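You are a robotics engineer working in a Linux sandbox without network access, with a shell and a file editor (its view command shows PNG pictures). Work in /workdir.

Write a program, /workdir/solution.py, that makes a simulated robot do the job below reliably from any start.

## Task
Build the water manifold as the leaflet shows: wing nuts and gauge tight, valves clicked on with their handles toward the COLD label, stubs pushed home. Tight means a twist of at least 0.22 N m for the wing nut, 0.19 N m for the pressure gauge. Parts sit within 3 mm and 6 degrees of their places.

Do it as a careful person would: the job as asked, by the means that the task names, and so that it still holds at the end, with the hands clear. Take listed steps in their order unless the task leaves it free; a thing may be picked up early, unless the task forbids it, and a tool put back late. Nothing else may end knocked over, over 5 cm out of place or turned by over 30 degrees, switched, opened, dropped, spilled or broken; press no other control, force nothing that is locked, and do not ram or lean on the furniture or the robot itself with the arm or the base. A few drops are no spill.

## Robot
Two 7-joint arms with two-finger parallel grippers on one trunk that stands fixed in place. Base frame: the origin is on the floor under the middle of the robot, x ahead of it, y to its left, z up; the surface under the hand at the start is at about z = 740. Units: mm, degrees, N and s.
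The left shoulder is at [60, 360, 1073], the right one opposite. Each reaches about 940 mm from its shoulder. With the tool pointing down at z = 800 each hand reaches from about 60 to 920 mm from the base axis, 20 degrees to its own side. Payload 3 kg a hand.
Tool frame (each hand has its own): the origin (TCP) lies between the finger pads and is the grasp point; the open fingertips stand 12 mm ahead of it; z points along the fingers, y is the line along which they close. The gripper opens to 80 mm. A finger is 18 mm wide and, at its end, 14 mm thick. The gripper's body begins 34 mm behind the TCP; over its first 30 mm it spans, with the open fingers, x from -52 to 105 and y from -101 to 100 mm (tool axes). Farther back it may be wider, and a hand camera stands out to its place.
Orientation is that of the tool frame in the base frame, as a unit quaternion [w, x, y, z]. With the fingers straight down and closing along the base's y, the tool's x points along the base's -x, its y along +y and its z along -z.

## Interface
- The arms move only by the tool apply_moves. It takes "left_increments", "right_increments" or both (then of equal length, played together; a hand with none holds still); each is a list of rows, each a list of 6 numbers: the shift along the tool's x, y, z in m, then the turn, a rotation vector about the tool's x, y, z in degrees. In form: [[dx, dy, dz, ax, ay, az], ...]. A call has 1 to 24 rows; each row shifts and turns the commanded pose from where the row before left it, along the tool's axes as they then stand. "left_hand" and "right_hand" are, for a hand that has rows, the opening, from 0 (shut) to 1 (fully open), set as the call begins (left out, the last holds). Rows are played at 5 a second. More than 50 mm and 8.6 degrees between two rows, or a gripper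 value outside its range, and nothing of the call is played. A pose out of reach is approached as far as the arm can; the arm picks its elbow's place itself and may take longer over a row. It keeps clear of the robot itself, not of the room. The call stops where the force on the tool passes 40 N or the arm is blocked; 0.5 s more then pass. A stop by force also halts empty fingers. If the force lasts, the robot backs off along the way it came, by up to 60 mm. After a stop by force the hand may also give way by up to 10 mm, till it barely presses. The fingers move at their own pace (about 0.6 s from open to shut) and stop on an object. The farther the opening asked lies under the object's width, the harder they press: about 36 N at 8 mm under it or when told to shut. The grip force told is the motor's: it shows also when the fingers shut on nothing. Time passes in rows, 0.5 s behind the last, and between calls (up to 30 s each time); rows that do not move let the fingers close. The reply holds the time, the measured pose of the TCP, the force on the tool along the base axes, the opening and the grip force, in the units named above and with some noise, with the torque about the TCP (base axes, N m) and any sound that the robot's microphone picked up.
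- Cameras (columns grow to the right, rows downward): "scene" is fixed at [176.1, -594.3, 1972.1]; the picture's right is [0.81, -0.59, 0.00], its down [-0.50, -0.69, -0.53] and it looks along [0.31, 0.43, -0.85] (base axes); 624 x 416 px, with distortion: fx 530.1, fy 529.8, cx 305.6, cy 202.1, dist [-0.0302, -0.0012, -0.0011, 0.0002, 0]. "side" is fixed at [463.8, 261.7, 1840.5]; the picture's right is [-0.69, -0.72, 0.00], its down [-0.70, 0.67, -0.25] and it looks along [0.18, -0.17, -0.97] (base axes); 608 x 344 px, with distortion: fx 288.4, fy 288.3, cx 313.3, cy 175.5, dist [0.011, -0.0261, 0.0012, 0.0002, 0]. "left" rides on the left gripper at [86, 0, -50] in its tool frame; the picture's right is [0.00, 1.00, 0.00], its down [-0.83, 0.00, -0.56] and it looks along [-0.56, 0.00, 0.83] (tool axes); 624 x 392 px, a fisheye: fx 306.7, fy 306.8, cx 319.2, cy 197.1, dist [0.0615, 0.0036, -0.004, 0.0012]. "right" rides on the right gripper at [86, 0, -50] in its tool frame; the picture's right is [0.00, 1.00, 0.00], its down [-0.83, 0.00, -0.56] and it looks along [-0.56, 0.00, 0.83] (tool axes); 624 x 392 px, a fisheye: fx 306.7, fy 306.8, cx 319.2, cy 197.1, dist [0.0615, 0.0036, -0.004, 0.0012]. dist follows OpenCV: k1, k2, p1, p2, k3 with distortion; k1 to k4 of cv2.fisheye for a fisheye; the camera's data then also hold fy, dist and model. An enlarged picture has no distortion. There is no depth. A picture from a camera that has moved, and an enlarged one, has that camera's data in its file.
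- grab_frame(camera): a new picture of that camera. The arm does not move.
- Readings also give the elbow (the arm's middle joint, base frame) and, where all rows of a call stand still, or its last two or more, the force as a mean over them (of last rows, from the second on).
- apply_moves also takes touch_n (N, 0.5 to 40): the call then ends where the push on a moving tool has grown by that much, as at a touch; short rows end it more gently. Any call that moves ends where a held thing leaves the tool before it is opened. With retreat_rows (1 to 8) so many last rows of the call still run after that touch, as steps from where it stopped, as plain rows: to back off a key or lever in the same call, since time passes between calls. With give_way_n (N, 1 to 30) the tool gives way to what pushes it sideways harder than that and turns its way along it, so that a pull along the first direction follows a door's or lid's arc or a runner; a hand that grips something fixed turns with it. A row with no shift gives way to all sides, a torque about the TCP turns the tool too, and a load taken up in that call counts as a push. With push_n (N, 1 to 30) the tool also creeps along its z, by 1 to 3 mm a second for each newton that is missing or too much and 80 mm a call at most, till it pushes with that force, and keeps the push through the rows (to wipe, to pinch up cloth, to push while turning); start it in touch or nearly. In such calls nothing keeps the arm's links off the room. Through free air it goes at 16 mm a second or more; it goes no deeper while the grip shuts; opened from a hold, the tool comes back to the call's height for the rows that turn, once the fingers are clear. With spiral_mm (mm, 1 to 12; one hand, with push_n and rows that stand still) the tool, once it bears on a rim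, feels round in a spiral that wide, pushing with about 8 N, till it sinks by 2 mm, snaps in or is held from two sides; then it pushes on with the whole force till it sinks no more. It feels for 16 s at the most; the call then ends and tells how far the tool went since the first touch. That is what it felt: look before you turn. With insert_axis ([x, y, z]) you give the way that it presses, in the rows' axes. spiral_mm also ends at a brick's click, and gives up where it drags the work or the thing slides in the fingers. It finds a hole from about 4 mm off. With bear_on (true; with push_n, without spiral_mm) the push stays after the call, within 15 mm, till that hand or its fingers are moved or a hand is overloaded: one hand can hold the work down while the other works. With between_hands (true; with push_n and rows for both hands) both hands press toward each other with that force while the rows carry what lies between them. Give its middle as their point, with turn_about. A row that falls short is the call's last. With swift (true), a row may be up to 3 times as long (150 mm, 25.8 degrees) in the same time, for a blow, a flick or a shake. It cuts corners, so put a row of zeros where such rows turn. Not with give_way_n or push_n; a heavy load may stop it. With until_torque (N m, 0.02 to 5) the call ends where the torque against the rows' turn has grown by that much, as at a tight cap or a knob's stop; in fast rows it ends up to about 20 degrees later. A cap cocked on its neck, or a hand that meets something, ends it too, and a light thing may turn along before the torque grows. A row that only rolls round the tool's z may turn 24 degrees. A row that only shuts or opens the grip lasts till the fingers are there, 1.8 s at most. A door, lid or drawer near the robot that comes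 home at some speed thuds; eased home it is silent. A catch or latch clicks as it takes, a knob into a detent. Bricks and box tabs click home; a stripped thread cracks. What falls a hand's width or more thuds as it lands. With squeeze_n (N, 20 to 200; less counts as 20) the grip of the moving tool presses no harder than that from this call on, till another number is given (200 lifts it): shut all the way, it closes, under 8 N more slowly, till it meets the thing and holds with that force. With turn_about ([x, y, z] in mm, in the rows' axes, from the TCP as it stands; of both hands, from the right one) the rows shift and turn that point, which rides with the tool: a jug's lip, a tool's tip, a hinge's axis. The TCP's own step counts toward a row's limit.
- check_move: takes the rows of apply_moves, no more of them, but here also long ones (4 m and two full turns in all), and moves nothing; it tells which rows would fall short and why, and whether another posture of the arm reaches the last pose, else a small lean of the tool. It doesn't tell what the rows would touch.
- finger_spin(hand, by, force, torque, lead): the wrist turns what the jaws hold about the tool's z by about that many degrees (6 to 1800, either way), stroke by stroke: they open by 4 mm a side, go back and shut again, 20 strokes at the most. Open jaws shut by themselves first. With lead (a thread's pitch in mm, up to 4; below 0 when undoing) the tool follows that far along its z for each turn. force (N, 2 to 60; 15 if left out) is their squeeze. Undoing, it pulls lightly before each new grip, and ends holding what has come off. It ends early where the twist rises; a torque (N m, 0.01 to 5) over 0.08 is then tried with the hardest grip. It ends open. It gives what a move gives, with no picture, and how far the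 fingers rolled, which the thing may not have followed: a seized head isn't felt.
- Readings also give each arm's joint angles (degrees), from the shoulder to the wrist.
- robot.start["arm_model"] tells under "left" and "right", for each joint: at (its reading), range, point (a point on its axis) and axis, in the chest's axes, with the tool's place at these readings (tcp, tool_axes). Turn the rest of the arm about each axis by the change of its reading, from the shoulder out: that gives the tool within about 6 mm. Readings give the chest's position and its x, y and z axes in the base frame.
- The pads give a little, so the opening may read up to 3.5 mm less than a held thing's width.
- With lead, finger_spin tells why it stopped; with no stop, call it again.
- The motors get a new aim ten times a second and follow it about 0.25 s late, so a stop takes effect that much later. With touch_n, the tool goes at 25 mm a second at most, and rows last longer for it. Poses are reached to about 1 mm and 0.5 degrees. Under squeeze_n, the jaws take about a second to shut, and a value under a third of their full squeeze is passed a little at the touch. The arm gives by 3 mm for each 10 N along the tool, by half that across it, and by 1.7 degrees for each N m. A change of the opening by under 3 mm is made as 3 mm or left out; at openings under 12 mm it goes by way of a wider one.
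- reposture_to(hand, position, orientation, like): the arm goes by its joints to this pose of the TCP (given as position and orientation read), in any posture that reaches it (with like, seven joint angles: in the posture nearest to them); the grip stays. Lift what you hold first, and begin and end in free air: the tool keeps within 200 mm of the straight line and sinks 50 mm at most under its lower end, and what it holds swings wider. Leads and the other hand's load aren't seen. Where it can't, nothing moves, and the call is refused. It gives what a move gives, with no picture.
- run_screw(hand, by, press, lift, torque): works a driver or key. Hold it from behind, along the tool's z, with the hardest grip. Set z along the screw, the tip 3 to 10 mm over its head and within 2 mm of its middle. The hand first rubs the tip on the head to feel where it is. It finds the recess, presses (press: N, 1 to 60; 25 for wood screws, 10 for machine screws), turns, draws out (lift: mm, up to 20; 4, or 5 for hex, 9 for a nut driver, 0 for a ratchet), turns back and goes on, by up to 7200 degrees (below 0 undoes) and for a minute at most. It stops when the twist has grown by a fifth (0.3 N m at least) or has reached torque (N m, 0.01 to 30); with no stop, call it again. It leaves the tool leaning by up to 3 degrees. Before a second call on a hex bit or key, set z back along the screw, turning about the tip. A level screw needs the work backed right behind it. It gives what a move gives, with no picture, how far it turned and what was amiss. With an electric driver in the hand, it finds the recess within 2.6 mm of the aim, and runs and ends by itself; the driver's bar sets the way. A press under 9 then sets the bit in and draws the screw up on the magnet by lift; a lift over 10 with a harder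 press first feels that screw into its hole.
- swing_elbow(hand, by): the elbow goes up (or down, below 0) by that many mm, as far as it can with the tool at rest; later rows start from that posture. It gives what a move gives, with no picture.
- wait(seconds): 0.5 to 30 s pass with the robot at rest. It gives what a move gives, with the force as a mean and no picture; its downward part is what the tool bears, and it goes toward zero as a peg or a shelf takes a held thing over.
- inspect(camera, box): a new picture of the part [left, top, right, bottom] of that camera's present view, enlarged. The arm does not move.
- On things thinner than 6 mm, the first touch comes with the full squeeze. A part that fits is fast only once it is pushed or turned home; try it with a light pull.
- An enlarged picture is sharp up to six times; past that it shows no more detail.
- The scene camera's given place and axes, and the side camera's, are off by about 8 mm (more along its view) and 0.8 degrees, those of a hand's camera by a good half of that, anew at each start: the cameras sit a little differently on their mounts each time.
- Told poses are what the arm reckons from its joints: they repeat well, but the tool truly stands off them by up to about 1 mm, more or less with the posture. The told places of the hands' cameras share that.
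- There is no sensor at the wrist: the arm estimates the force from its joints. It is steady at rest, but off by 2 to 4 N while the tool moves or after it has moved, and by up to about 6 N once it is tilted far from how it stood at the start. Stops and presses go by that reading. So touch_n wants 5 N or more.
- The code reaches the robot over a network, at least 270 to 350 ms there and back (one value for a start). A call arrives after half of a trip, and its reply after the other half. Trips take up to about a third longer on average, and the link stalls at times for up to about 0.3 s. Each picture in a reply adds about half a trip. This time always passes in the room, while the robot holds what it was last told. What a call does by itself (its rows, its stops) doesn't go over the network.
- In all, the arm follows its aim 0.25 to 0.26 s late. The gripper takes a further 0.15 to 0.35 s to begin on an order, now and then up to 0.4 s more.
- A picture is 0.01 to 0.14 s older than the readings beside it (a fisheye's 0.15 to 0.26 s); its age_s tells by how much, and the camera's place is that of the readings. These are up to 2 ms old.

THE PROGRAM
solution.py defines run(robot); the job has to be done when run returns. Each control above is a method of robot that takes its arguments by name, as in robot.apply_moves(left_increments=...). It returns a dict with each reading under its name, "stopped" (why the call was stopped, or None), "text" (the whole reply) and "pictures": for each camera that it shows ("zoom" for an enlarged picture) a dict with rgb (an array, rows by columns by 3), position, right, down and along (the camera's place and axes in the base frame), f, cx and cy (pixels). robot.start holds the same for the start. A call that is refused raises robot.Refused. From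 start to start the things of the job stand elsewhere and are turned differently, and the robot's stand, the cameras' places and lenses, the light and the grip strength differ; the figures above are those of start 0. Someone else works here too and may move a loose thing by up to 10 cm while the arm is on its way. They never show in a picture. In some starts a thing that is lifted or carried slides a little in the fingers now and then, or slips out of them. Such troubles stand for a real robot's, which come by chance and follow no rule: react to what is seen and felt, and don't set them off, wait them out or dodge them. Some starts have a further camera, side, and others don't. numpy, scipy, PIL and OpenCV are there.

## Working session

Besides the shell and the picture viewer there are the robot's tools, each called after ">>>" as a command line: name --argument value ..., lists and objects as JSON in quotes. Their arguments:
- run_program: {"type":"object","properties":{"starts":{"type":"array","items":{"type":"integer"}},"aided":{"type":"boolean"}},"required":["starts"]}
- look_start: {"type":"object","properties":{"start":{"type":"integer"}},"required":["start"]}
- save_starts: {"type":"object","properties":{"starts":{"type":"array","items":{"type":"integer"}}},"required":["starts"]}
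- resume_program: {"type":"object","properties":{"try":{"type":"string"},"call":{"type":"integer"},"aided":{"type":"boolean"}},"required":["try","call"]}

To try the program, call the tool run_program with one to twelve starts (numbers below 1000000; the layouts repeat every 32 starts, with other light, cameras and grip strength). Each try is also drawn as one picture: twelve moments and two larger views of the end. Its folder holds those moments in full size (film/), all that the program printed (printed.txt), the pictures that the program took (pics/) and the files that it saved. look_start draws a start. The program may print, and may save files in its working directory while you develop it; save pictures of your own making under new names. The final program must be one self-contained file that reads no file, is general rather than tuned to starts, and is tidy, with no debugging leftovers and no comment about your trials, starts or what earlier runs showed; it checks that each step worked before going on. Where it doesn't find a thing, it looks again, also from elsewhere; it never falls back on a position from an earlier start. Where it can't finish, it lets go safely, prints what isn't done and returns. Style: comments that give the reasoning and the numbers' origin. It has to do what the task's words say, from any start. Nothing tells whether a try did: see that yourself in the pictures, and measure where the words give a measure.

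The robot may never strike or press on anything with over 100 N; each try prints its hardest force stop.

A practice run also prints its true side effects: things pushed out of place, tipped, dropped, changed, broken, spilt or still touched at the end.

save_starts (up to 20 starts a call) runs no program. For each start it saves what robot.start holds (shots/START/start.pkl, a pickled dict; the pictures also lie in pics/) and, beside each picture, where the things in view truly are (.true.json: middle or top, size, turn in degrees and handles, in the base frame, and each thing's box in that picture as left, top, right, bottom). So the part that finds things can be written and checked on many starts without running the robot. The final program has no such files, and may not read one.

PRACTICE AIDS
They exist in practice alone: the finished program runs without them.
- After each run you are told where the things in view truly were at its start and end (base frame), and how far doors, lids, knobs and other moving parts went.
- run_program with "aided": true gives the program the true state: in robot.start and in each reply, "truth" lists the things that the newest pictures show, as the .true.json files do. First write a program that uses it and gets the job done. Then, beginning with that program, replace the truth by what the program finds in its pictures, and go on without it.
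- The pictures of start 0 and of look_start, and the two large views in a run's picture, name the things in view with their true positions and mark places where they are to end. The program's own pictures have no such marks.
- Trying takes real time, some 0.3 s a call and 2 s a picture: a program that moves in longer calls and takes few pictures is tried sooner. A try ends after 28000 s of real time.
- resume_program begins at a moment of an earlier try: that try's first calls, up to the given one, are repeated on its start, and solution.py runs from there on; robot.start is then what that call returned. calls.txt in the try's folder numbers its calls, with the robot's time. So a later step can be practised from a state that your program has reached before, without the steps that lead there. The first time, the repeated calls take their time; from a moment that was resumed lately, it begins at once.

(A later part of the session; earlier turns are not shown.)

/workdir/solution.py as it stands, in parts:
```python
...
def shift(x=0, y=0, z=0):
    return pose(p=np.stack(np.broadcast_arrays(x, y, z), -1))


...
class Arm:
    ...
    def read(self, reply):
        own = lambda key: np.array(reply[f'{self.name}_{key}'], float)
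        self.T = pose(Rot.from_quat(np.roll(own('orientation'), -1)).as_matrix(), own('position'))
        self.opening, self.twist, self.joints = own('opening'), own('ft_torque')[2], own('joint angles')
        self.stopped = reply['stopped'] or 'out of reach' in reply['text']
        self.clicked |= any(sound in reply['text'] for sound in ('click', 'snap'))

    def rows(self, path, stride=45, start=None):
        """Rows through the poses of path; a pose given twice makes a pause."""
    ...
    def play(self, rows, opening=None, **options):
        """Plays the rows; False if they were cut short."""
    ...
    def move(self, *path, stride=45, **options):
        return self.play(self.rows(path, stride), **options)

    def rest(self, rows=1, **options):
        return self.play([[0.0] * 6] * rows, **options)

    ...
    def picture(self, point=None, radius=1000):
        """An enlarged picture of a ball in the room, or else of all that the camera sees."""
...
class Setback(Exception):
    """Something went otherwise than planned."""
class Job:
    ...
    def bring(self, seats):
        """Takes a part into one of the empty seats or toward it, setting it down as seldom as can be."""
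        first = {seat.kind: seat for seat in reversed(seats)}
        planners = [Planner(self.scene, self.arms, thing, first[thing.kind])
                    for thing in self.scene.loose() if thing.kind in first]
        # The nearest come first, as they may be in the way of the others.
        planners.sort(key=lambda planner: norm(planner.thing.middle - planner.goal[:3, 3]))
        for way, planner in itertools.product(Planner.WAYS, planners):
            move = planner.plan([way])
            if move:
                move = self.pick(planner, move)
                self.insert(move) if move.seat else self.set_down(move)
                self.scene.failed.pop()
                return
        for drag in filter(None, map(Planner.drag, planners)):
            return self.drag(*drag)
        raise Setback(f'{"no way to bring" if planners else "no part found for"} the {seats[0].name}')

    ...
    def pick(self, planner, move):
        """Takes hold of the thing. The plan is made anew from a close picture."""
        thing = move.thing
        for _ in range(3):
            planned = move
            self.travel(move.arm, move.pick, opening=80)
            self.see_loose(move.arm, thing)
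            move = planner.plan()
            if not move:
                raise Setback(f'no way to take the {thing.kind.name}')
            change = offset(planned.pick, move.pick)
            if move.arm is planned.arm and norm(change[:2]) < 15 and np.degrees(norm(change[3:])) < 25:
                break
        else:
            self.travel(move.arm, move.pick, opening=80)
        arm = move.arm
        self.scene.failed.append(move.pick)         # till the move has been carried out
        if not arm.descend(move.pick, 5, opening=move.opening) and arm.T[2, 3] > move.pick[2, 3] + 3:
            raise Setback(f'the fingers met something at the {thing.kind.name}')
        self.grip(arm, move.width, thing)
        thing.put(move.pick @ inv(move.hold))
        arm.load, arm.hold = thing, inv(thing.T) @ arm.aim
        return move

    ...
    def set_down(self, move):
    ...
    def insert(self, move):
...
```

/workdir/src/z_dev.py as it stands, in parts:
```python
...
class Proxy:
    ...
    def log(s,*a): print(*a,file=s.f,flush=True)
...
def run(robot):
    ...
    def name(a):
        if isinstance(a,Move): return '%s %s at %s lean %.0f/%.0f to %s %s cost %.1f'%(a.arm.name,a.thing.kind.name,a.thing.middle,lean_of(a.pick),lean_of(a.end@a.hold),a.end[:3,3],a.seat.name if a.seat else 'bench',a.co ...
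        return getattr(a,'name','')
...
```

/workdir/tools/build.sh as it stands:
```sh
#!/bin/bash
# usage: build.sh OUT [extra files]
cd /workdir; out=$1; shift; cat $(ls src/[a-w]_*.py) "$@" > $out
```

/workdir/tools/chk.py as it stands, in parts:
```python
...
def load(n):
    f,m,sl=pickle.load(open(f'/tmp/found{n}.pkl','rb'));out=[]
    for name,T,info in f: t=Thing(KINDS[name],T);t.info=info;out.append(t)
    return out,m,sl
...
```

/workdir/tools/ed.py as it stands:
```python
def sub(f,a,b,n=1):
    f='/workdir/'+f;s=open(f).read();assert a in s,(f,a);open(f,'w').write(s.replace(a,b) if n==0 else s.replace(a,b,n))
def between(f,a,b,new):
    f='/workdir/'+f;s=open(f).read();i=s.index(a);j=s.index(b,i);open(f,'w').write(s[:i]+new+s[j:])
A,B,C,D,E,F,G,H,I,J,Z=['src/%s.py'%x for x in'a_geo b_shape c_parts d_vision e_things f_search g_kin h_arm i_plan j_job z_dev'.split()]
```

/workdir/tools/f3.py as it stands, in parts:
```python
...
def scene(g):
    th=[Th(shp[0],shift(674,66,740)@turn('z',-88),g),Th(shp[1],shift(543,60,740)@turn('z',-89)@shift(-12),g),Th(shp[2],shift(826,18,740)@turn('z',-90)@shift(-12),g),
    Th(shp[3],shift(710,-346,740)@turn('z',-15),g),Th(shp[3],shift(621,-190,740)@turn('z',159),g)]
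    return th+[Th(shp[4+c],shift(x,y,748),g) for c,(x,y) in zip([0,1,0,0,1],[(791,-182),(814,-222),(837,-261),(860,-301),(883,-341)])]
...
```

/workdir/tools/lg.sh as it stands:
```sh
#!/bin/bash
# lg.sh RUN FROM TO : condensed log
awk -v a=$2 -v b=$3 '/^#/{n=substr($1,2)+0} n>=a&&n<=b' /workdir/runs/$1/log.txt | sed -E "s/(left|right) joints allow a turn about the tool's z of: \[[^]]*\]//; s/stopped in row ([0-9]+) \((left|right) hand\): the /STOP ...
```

```bash
cd /workdir; (VERB=1 timeout 560 python3 tools/fake.py 10 2>&1 | grep -v seated | head -24 | cut -c1-200 > /tmp/o1) & (VERB=1 timeout 560 python3 tools/fake.py 20 2>&1 | grep -v seated | cut -c1-200 > /tmp/o2); wait; cat /tmp/o1; grep -B2 -A1 '!\|Setb' /tmp/o2
```

```text
17 lman:15/15 cost 7.9 real 4
41 lman:0/0 cost 4.7 real 10
70 rstr:9/9 cost 2.2 real 14
182 lstr:25/24 cost 6.2 real 35
214 rnut:49/39 cost 9.7 real 37
389 rnut:19/20* cost 14.7 real 47
420 lnut:49/40 cost 8.2 real 48
587 lgau:9/50* cost 18.9 real 57
   ! 597 FELL gauge -0
   ! 597 OPEN INTO hand-gauge
   ! 599 COLLISION hand-gauge [414. 300. 781.]
Setback: the left hand was stopped on its way
   ! 600 OPEN INTO hand-gauge
   ! 602 COLLISION hand-gauge [414. 300. 781.]
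Setback: the left hand was stopped on its way
   ! 603 OPEN INTO hand-gauge
   ! 604 COLLISION hand-gauge [414. 300. 781.]
Setback: the left hand was stopped on its way
   ! 606 OPEN INTO hand-gauge
   ! 607 COLLISION hand-gauge [414. 300. 781.]
Setback: the left hand was stopped on its way
   ! 608 OPEN INTO hand-gauge
678 lgau:45/20 cost 4.1 real 76
806 rval:52/40* cost 8.6 real 84
359 rnut:45/44 cost 7.6 real 27
533 rgau:40/50* cost 18.4 real 35
   ! 543 FELL gauge -0
   ! 543 OPEN INTO hand-gauge
   ! 545 COLLISION hand-gauge [ 578. -356.  781.]
Setback: the right hand was stopped on its way
   ! 549 OPEN INTO hand-gauge
619 rgau:45/20 cost 3.5 real 58
745 lval:41/50* cost 13.0 real 72
777 rval:9/10 cost 1.8 real 74
Setback: no way to take the blue valve
Setback: no way to take the blue valve
945 lval:11/55* cost 23.5 real 118
   ! 957 TIPPED blue valve 38
976 lval:17/18* cost 11.5 real 127
```

```bash
cd /workdir; cat > /tmp/e3.py <<'E'
exec(open('/workdir/tools/ed.py').read())
sub(J,"""                move = self.pick(planner, move)
                self.insert(move) if move.seat else self.set_down(move)
                self.scene.failed.pop()
                return
""","""                move = self.pick(planner, move)
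                if move:
                    self.insert(move) if move.seat else self.set_down(move)
                    self.scene.failed.pop()
                return
""")
sub(J,'''        """Takes hold of the thing. The plan is made anew from a close picture."""''','''        """Takes hold of the thing by a plan that is made anew from a close picture, if there still is one."""''')
sub(J,"""                raise Setback(f'no way to take the {thing.kind.name}')
""","""                return None
""")
E
python3 /tmp/e3.py; cat > /tmp/pull.py <<'E'
def experiment(J,R):
    push=J.push;n={}
    def tested(arm,most):
        push(arm,most)
        k=arm.load and arm.load.kind.name.split()[-1]
        if k and n.get(k,0)<1 and (k=='stub' or arm.clicked and R.start['right_position'][0]%2<1):
            n[k]=1;R.log('PULL TEST',k);T=arm.aim;arm.rest(3)
            for d in [3]*(8 if k=='stub' else 5): arm.play(arm.rows([shift(z=d)@arm.aim],1.5)+[[0.]*6]*3)
            for d in [3]*(9 if k=='stub' else 5): arm.play(arm.rows([shift(z=-d)@arm.aim],1.5)+[[0.]*6]*3)
            arm.clicked=k!='stub';push(arm,most)
    J.push=tested;J.run()
E
sed -i 's/^CAP_SETBACKS,CAP_T,RESUME=.*/CAP_SETBACKS,CAP_T,RESUME=5,2300,None/' src/z_dev.py; tools/build.sh solution.py src/z_dev.py /tmp/pull.py; python3 -c "import ast;ast.parse(open('solution.py').read())"
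```

```text
(no output)
```

>>> run_program --starts '[72,93,84,105]'

```text
start 72: the program ran to its end; ended at 1410 s after 617 calls; force stops 1, the hardest at 40 N; side effects: none; picture: runs/032_start72/film.png
truly, at the start (base frame, mm): manifold backboard middle [409.0, 0.0, 775.0], turned 90.0 degrees; cold manifold middle [728.0, 11.0, 761.0], turned -84.0 degrees; pipe stub middle [634.0, -99.0, 793.0], turned -102.0 degrees; pipe stub middle [615.0, -189.0, 793.0], turned -102.0 degrees; pipe stub middle [605.0, -234.0, 793.0], turned -102.0 degrees; hot manifold middle [806.0, 51.0, 761.0], turned -92.0 degrees; pipe stub middle [624.0, -144.0, 793.0], turned -102.0 degrees; pipe stub middle [595.0, -279.0, 793.0], turned -102.0 degrees; clamp strap middle [453.0, -329.0, 748.0], turned 3.0 degrees; clamp strap middle [729.0, -371.0, 748.0], turned 4.0 degrees; shutoff valve middle [380.0, 237.0, 756.0], turned -128.0 degrees; shutoff valve middle [690.0, 431.0, 751.0], turned 24.0 degrees; shutoff valve middle [375.0, 423.0, 755.0], turned 147.0 degrees; shutoff valve middle [468.0, 447.0, 757.0], turned 32.0 degrees; shutoff valve middle [618.0, 168.0, 751.0], turned 55.0 degrees; wing nut middle [899.0, -117.0, 749.0], turned -39.0 degrees
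truly, at the end (base frame, mm): manifold backboard middle [409.0, 1.0, 775.0], turned 90.0 degrees; cold manifold middle [452.0, 13.0, 785.0], turned 90.0 degrees; pipe stub middle [452.0, -74.0, 873.0], turned -114.0 degrees; pipe stub middle [452.0, -24.0, 873.0], turned -101.0 degrees; pipe stub middle [451.0, 26.0, 873.0], turned -67.0 degrees; hot manifold middle [368.0, 13.0, 785.0], turned 90.0 degrees; pipe stub middle [368.0, -49.0, 873.0], turned -116.0 degrees; pipe stub middle [368.0, 51.0, 873.0], turned -53.0 degrees; clamp strap middle [410.0, -120.0, 789.0], turned 90.0 degrees; clamp strap middle [410.0, 124.0, 789.0], turned 90.0 degrees; shutoff valve middle [457.0, 26.0, 820.0], turned 88.0 degrees; shutoff valve middle [458.0, -24.0, 820.0], turned 89.0 degrees; shutoff valve middle [458.0, -74.0, 820.0], turned 88.0 degrees; shutoff valve middle [374.0, 51.0, 820.0], turned 89.0 degrees; shutoff valve middle [374.0, -49.0, 820.0], turned 90.0 degrees; wing nut middle [409.0, 123.0, 808.0], turned 178.0 degrees
end t 1410 calls 617 setbacks 0 done 17/17

start 93: the program ran to its end; ended at 1343 s after 577 calls; force stops 0; side effects: none; picture: runs/032_start93/film.png
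truly, at the start (base frame, mm): manifold backboard middle [651.0, -85.0, 775.0], turned -89.0 degrees; cold manifold middle [783.0, -87.0, 761.0], turned -89.0 degrees; pipe stub middle [756.0, -324.0, 793.0], turned -91.0 degrees; pipe stub middle [755.0, -416.0, 793.0], turned -91.0 degrees; pipe stub middle [754.0, -462.0, 793.0], turned -91.0 degrees; hot manifold middle [861.0, -68.0, 761.0], turned -101.0 degrees; pipe stub middle [755.0, -370.0, 793.0], turned -91.0 degrees; pipe stub middle [753.0, -508.0, 793.0], turned -91.0 degrees; clamp strap middle [376.0, -370.0, 748.0], turned -99.0 degrees; clamp strap middle [643.0, -374.0, 748.0], turned 165.0 degrees; shutoff valve middle [527.0, 90.0, 751.0], turned 5.0 degrees; shutoff valve middle [496.0, -144.0, 751.0], turned 120.0 degrees; shutoff valve middle [658.0, 326.0, 760.0], turned 54.0 degrees; shutoff valve middle [784.0, 257.0, 751.0], turned -9.0 degrees; shutoff valve middle [715.0, 274.0, 751.0], turned 159.0 degrees; wing nut middle [648.0, -617.0, 749.0], turned -47.0 degrees
truly, at the end (base frame, mm): manifold backboard middle [650.0, -86.0, 775.0], turned -89.0 degrees; cold manifold middle [609.0, -99.0, 785.0], turned -89.0 degrees; pipe stub middle [607.0, -12.0, 873.0], turned -66.0 degrees; pipe stub middle [609.0, -61.0, 873.0], turned -50.0 degrees; pipe stub middle [610.0, -112.0, 873.0], turned -61.0 degrees; hot manifold middle [693.0, -97.0, 785.0], turned -89.0 degrees; pipe stub middle [691.0, -34.0, 873.0], turned -68.0 degrees; pipe stub middle [694.0, -135.0, 873.0], turned -60.0 degrees; clamp strap middle [653.0, -208.0, 789.0], turned -89.0 degrees; clamp strap middle [647.0, 36.0, 789.0], turned -89.0 degrees; shutoff valve middle [604.0, -111.0, 820.0], turned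 -92.0 degrees; shutoff valve middle [603.0, -62.0, 820.0], turned -88.0 degrees; shutoff valve middle [601.0, -12.0, 820.0], turned -90.0 degrees; shutoff valve middle [688.0, -135.0, 820.0], turned -88.0 degrees; shutoff valve middle [686.0, -35.0, 820.0], turned -90.0 degrees; wing nut middle [648.0, 36.0, 808.0], turned 140.0 degrees
end t 1343 calls 577 setbacks 0 done 17/17

start 84: the program ran to its end; ended at 1463 s after 600 calls; force stops 1, the hardest at 40 N; side effects: none; picture: runs/032_start84/film.png
truly, at the start (base frame, mm): manifold backboard middle [490.0, -24.0, 775.0], turned -33.0 degrees; cold manifold middle [728.0, 16.0, 761.0], turned -89.0 degrees; pipe stub middle [774.0, -193.0, 793.0], turned -73.0 degrees; pipe stub middle [801.0, -281.0, 793.0], turned -73.0 degrees; pipe stub middle [814.0, -325.0, 793.0], turned -73.0 degrees; hot manifold middle [838.0, 93.0, 761.0], turned -96.0 degrees; pipe stub middle [787.0, -237.0, 793.0], turned -73.0 degrees; pipe stub middle [828.0, -369.0, 793.0], turned -73.0 degrees; clamp strap middle [638.0, -499.0, 748.0], turned 52.0 degrees; clamp strap middle [532.0, -426.0, 748.0], turned 23.0 degrees; shutoff valve middle [506.0, 425.0, 753.0], turned 115.0 degrees; shutoff valve middle [574.0, 418.0, 751.0], turned 3.0 degrees; shutoff valve middle [462.0, 296.0, 763.0], turned 139.0 degrees; shutoff valve middle [663.0, 324.0, 751.0], turned 89.0 degrees; shutoff valve middle [393.0, 347.0, 751.0], turned -128.0 degrees; wing nut middle [884.0, -448.0, 749.0], turned -52.0 degrees
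truly, at the end (base frame, mm): manifold backboard middle [490.0, -24.0, 775.0], turned -33.0 degrees; cold manifold middle [478.0, -66.0, 785.0], turned -33.0 degrees; pipe stub middle [774.0, -193.0, 793.0], turned -73.0 degrees; pipe stub middle [801.0, -281.0, 793.0], turned -73.0 degrees; pipe stub middle [814.0, -325.0, 793.0], turned -73.0 degrees; hot manifold middle [524.0, 4.0, 785.0], turned -33.0 degrees; pipe stub middle [787.0, -237.0, 793.0], turned -73.0 degrees; pipe stub middle [828.0, -369.0, 793.0], turned -73.0 degrees; clamp strap middle [593.0, -91.0, 789.0], turned 147.0 degrees; clamp strap middle [389.0, 42.0, 789.0], turned -33.0 degrees; shutoff valve middle [444.0, -51.0, 820.0], turned -36.0 degrees; shutoff valve middle [402.0, -24.0, 820.0], turned -32.0 degrees; shutoff valve middle [794.0, 134.0, 751.0], turned -59.0 degrees; shutoff valve middle [468.0, 34.0, 821.0], turned -31.0 degrees; shutoff valve middle [552.0, -22.0, 820.0], turned -34.0 degrees; wing nut middle [593.0, -91.0, 808.0], turned 130.0 degrees
at call 55 t 154 Setback: the fingers did not get the strap
at call 483 t 1190 Setback: no way to bring the cold valve 3
at call 513 t 1256 Setback: no way to bring the cold valve 3
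at call 540 t 1323 Setback: no way to bring the cold valve 3
at call 563 t 1368 Setback: no way to bring the cold valve 3
at call 600 t 1462 ABORT the blue valve is not where it was
end t 1462 calls 600 setbacks 6 done 11/17

start 105: the program ran to its end; ended at 2211 s after 1043 calls; force stops 0; side effects: none; picture: runs/032_start105/film.png
truly, at the start (base frame, mm): manifold backboard middle [446.0, 69.0, 775.0], turned -144.0 degrees; cold manifold middle [713.0, 47.0, 761.0], turned 106.0 degrees; pipe stub middle [697.0, -147.0, 793.0], turned -91.0 degrees; pipe stub middle [695.0, -239.0, 793.0], turned -91.0 degrees; pipe stub middle [694.0, -285.0, 793.0], turned -91.0 degrees; hot manifold middle [814.0, -51.0, 761.0], turned -91.0 degrees; pipe stub middle [696.0, -193.0, 793.0], turned -91.0 degrees; pipe stub middle [693.0, -331.0, 793.0], turned -91.0 degrees; clamp strap middle [599.0, -238.0, 748.0], turned 10.0 degrees; clamp strap middle [497.0, -251.0, 748.0], turned -84.0 degrees; shutoff valve middle [474.0, 513.0, 751.0], turned -7.0 degrees; shutoff valve middle [652.0, 327.0, 757.0], turned -2.0 degrees; shutoff valve middle [545.0, 531.0, 751.0], turned -110.0 degrees; shutoff valve middle [678.0, 267.0, 751.0], turned -160.0 degrees; shutoff valve middle [649.0, 469.0, 755.0], turned 36.0 degrees; wing nut middle [497.0, -397.0, 749.0], turned 176.0 degrees
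truly, at the end (base frame, mm): manifold backboard middle [446.0, 70.0, 775.0], turned -144.0 degrees; cold manifold middle [412.0, 97.0, 785.0], turned -144.0 degrees; pipe stub middle [483.0, 147.0, 873.0], turned -50.0 degrees; pipe stub middle [442.0, 119.0, 873.0], turned -47.0 degrees; pipe stub middle [402.0, 89.0, 873.0], turned -50.0 degrees; hot manifold middle [461.0, 29.0, 785.0], turned -144.0 degrees; pipe stub middle [511.0, 65.0, 873.0], turned -62.0 degrees; pipe stub middle [430.0, 7.0, 873.0], turned -56.0 degrees; clamp strap middle [347.0, 0.0, 789.0], turned -144.0 degrees; clamp strap middle [545.0, 142.0, 789.0], turned 36.0 degrees; shutoff valve middle [439.0, 123.0, 820.0], turned -144.0 degrees; shutoff valve middle [480.0, 152.0, 820.0], turned -146.0 degrees; shutoff valve middle [398.0, 94.0, 820.0], turned -143.0 degrees; shutoff valve middle [427.0, 12.0, 820.0], turned -141.0 degrees; shutoff valve middle [508.0, 70.0, 820.0], turned -144.0 degrees; wing nut middle [347.0, -1.0, 808.0], turned -165.0 degrees
at call 309 t 718 Setback: the blue valve is not where it was
Setback: the step does not come to an end
Setback: the step does not come to an end
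end t 2211 calls 1043 setbacks 1 done 17/17
```

```bash
cd /workdir; for r in 72 93 105; do awk '/PULL TEST/{c=19;print} c>0&&/^#/{c--;match($0,/p \[[^]]*\] F \[[^]]*\]/);s=substr($0,RSTART,RLENGTH);gsub(/[][]/," ",s);split(s,a," ");printf "%s:%s%s ",a[4],a[8],($0~/heard/?"SND":"");if(c==0)print ""}' runs/032_start$r/log.txt; done; grep -h "40 N\|leant\|blocked" runs/032_*/log.txt | sed -E 's/(left|right) joints allow[^]]*\]//' | cut -c1-330 | head
```

```text
PULL TEST valve
839.5:0.1 839.5:-7.8 840.3:-14.6 847.5:-6.3 851.1:0.4SND 853.9:-1.5 850.9:0.5 849.7:4. 848.1:8. 845.2:7.9 844.3:13.2 844.3:1.1 885.7:-0.9 : 890.1:-1.4 : 865.5:1.7 864.3:1.1 860.2:3.1SND 
PULL TEST stub
910.9:1.1 913.1:0. 916.2:-2. 919.6:-0.2 922.:-1.6 925.7:-0.8 928.8:-0.4 930.9:-1.4 934.5:-2. 931.6:-0.2 928.5:0.3 925.1:0.9 922.5:1.6 919.2:0.4 916.4:-1.3 913.5:0.4 911.:3.8 910.9:8.2 910.9:2.3 
PULL TEST stub
910.7:2.9 912.5:0.2 916.1:-1.1 919.:-1.7 922.5:-1.5 924.7:-1.8 927.5:-1.6 930.4:-1.7 934.1:-1.1 930.9:0.7 928.1:1. 925.3:1.8 921.8:1.3 919.3:1.7 915.7:1. 913.:0.1 910.6:1.8 910.5:7.9 910.6:1.4 
PULL TEST stub
911.1:3.6 913.:0. 916.3:-0.7 919.6:1. 922.4:-1. 925.3:-0.7 928.3:-1.4 931.5:-1.2 934.4:-0.3 931.5:-1.1 928.7:-0.5 925.2:-0.7 922.8:0.4 919.9:-0.5 916.9:-1.3 913.7:1. 911.2:1.4 911.1:6.7 910.9:1.9 
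#358 cpu 0.0 t 808.9 l n11 d21 a0 {'touch_n': 26} p [368.3 -49.1 839.5] F [1.6 0.3 0.4] Mz 0.01 o 23.5 q [24, 20, 27, 134, -15, 29, -89]  heard: snap stopped in row 10 (left hand): the force on the tool passed its limit at 40 N (the readings are from after the stop); the commanded pose is now the measured one
#371 cpu 0.0 t 895.1 r n11 d21 a0 {'touch_n': 26} p [472.7  40.8 839.1] F [-2.3 -0.4  1.8] Mz 0.05 o 23.8 q [46, 27, -2, 118, 0, 40, -12]  heard: snap stopped in row 10 (right hand): the force on the tool passed its limit at 40 N (the readings are from after the stop); the commanded pose is now the measured one
```

```bash
cd /workdir; grep -E "^== (pick|drag|survey|swivel|press|insert|set_down)|^!!" runs/032_start105/log.txt | sed -n '/valve/,$p' | grep -v "^== pick" | sed -E 's/ +/ /g; s/\.[0-9]//g; s/^== //' | cut -c1-130 | head -90
```

```text
set_down @302 t 699 left blue valve at [651 326 757] lean 4/5 to [787 106 753] bench cost 17
!! SETBACK the blue valve is not where it was
survey @312 t 722
set_down @339 t 794 left blue valve at [807 140 751] lean 52/40 to [714 62 740] bench cost 7
insert @349 t 820 left blue valve at [710 59 768] lean 0/0 to [481 146 792] cold valve 1 cost 1
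set_down @363 t 853 left red valve at [649 468. 756. ] lean 52/50 to [704 509. 740] bench cost 12
insert @372 t 877 left red valve at [710 508 769] lean 0/1 to [511 64 792] hot valve 1 cost 2
set_down @391 t 918 left red valve at [677 266 751] lean 17/17 to [728 413 753] bench cost 11
set_down @400 t 944 left red valve at [709 435 751] lean 47/45 to [749 434. 740] bench cost 9
insert @410 t 969 left red valve at [755 434 769] lean 0/0 to [431. 6 791] hot valve 2 cost 2
set_down @424 t 1004 left blue valve at [473. 513 750] lean 13/13 to [464 389 753] bench cost 11
set_down @436 t 1038 right blue valve at [438 372 751] lean 47/45 to [400 361. 740] bench cost 9
insert @448 t 1076 left blue valve at [395 361. 768] lean 15/15 to [442 118 792] cold valve 2 cost 1
swivel @458 t 1096 cold valve 2
set_down @470 t 1124 left blue valve at [545 530 751] lean 8/8 to [548 548 753] bench cost 12
set_down @479 t 1150 left blue valve at [529 570. 751] lean 52/40 to [569 569. 740] bench cost 10
insert @489 t 1174 left blue valve at [575 569 768] lean 15/15 to [401 88 793. ] cold valve 3 cost 4
swivel @499 t 1196 cold valve 3
swivel @507 t 1211 cold valve 3
swivel @515 t 1224 cold valve 3
swivel @523 t 1237 cold valve 3
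swivel @531 t 1251 cold valve 3
swivel @539 t 1264 cold valve 3
swivel @547 t 1277 cold valve 3
swivel @555 t 1291 cold valve 3
swivel @563 t 1305 cold valve 3
swivel @571 t 1318 cold valve 3
swivel @579 t 1332 cold valve 3
swivel @587 t 1346 cold valve 3
swivel @595 t 1360 cold valve 3
swivel @603 t 1373 cold valve 3
swivel @611 t 1386 cold valve 3
swivel @619 t 1400 cold valve 3
swivel @627 t 1413 cold valve 3
survey @639 t 1432
swivel @660 t 1467 cold valve 3
swivel @669 t 1491 cold valve 3
swivel @677 t 1504 cold valve 3
swivel @685 t 1518 cold valve 3
swivel @693 t 1531 cold valve 3
swivel @701 t 1545 cold valve 3
swivel @709 t 1558 cold valve 3
swivel @717 t 1571 cold valve 3
swivel @725 t 1585 cold valve 3
swivel @733 t 1598 cold valve 3
swivel @741 t 1612 cold valve 3
swivel @749 t 1625 cold valve 3
swivel @757 t 1638 cold valve 3
swivel @765 t 1652 cold valve 3
swivel @773 t 1665 cold valve 3
swivel @781 t 1678 cold valve 3
swivel @789 t 1692 cold valve 3
swivel @797 t 1706 cold valve 3
swivel @805 t 1720 cold valve 3
swivel @813 t 1734 cold valve 3
swivel @821 t 1748 cold valve 3
swivel @829 t 1761 cold valve 3
swivel @837 t 1775 cold valve 3
swivel @845 t 1788 cold valve 3
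swivel @853 t 1801 cold valve 3
swivel @861 t 1814 cold valve 3
swivel @869 t 1828 cold valve 3
swivel @877 t 1841 cold valve 3
swivel @885 t 1854 cold valve 3
swivel @893 t 1868 cold valve 3
swivel @901 t 1882 cold valve 3
survey @912 t 1900
swivel @934 t 1943 cold valve 3
insert @949 t 1986 right red stub at [ 695 -193 794] lean 0/0 to [511 63 827] hot stub 1 cost 0
insert @983 t 2054 right blue stub at [ 696 -147 794] lean 0/0 to [481 147 827] cold stub 1 cost 0
insert @998 t 2104 right red stub at [ 692 -331 793] lean 0/0 to [429. 6 826] hot stub 2 cost 0
insert @1012 t 2136 right blue stub at [ 694 -239 794. ] lean 5/5 to [441 118 827] cold stub 2 cost 0
insert @1027 t 2173 right blue stub at [ 693 -285 794. ] lean 0/0 to [400 89 826] cold stub 3 cost 1
```

```bash
cd /workdir; grep -E "^== (pick|drag|survey|swivel|press|insert|set_down)|^!!" runs/032_start84/log.txt | sed -n '/valve/,$p' | grep -v "^== pick" | sed -E 's/ +/ /g; s/\.[0-9]//g; s/^== //' | cut -c1-130 | head -60; tools/lg.sh 032_start84 50 56 | cut -c1-170
```

```text
set_down @352 t 844 left red valve at [663 324 752] lean 42/50 to [719 46. 740] bench cost 13
insert @364 t 879 right red valve at [722 42 768] lean 5/5 to [471 39 792] hot valve 1 cost 1
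swivel @374 t 898 hot valve 1
set_down @387 t 932 left red valve at [394 348 750] lean 18/18 to [617. 83. 753] bench cost 12
set_down @397 t 961 left red valve at [635 106. 751] lean 52/40 to [734 44. 740] bench cost 7
insert @406 t 986 left red valve at [740 44. 769] lean 5/5 to [553 -15 791] hot valve 2 cost 2
set_down @421 t 1026 left blue valve at [573 419 751] lean 3/3 to [616 426 753] bench cost 11
set_down @430 t 1050 left blue valve at [636 403 751] lean 52/40 to [633 365 740] bench cost 7
insert @440 t 1078 left blue valve at [633. 359 769] lean 5/5 to [404 -16 792] cold valve 1 cost 0
set_down @454 t 1115 left blue valve at [505 426 754] lean 26/3 to [645 303 753] bench cost 14
set_down @463 t 1140 left blue valve at [634 330 751] lean 52/40 to [753 324 740] bench cost 8
insert @472 t 1165 left blue valve at [756 329 769] lean 5/4 to [446 -44 792] cold valve 2 cost 2
!! SETBACK no way to bring the cold valve 3
survey @487 t 1199
!! SETBACK no way to bring the cold valve 3
survey @515 t 1263
!! SETBACK no way to bring the cold valve 3
survey @542 t 1330
!! SETBACK no way to bring the cold valve 3
survey @565 t 1381
set_down @593 t 1445 left blue valve at [461 297 764] lean 39/5 to [805 169 753] bench cost 20
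!! SETBACK the blue valve is not where it was
 fit board (6, 3) q 0.44 e 0.62 [0 -0.1 0.9 -0.2 0.1 0.1]
 fit hot manifold (5, 2) q 0.74 [ 0.2 -0.4 0.4 0.3 0 0 ]
== pick @50 t 138 right strap at [ 530.9 -425.1 748.3] lean 5/5 to [388.3 43.7 781.8] strap at the closed end cost 3.3
#51 t 143.5 l n18 d568 a123 p [ 418.3 560 1049.5] F [ 1.1 -2.8 0.7] Mz 0.09 o 22.3 
#52 t 146.6 r n11 d298 a68 hand: 1.0 p [ 530.5 -425.2 826.4] F [-2.2 0.3 -1.3] Mz -0.12 o 79.9 
== see_loose @52 t 147 right 
 fit strap (10, 5) q 0.75 [ 1.2 -1.2 -0.7 0.1 0.1 0 ]
 fit strap (6, 3) q 0.75 [ 0 0 -0.5 0.1 0 0 ]
 fit strap (6, 3) q 0.75 [ 1.2 -1.2 -0.5 0.1 0 0 ]
#54 t 152.6 r n7 d74 a0 touch_n: 8, hand: 0.42 p [ 532.5 -426.5 754.9] F [-0.3 -0.1 -0.1] Mz -0.09 o 33.6 
#55 t 154.1 r n1 d0 a0 hand: 0.0 p [ 532.4 -426.5 755 ] F [-0.4 0.2 -0.3] Mz -0.08 o 0.0 
!! SETBACK the fingers did not get the strap
== free_hand @55 t 154 left
#56 t 155.5 l n1 d0 a0 hand: 0.4 p [ 418.6 559.6 1049.3] F [ 1.1 -2.5 0.3] Mz 0.07 o 32.4 
```

```bash
cd /workdir && ls && wc -l src/*.py && ls runs | tail -10
```

```text
old
pics
runs
shots
solution.py
src
start0
tools
v
    88 src/a_geo.py
    92 src/b_shape.py
    87 src/c_parts.py
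   262 src/d_vision.py
   115 src/e_things.py
   317 src/f_search.py
    95 src/g_kin.py
   125 src/h_arm.py
   337 src/i_plan.py
   525 src/j_job.py
    86 src/x2.py
    82 src/z_dev.py
  2211 total
029_start0
030_start0
031_start72
031_start74
031_start84
031_start93
032_start105
032_start72
032_start84
032_start93
```

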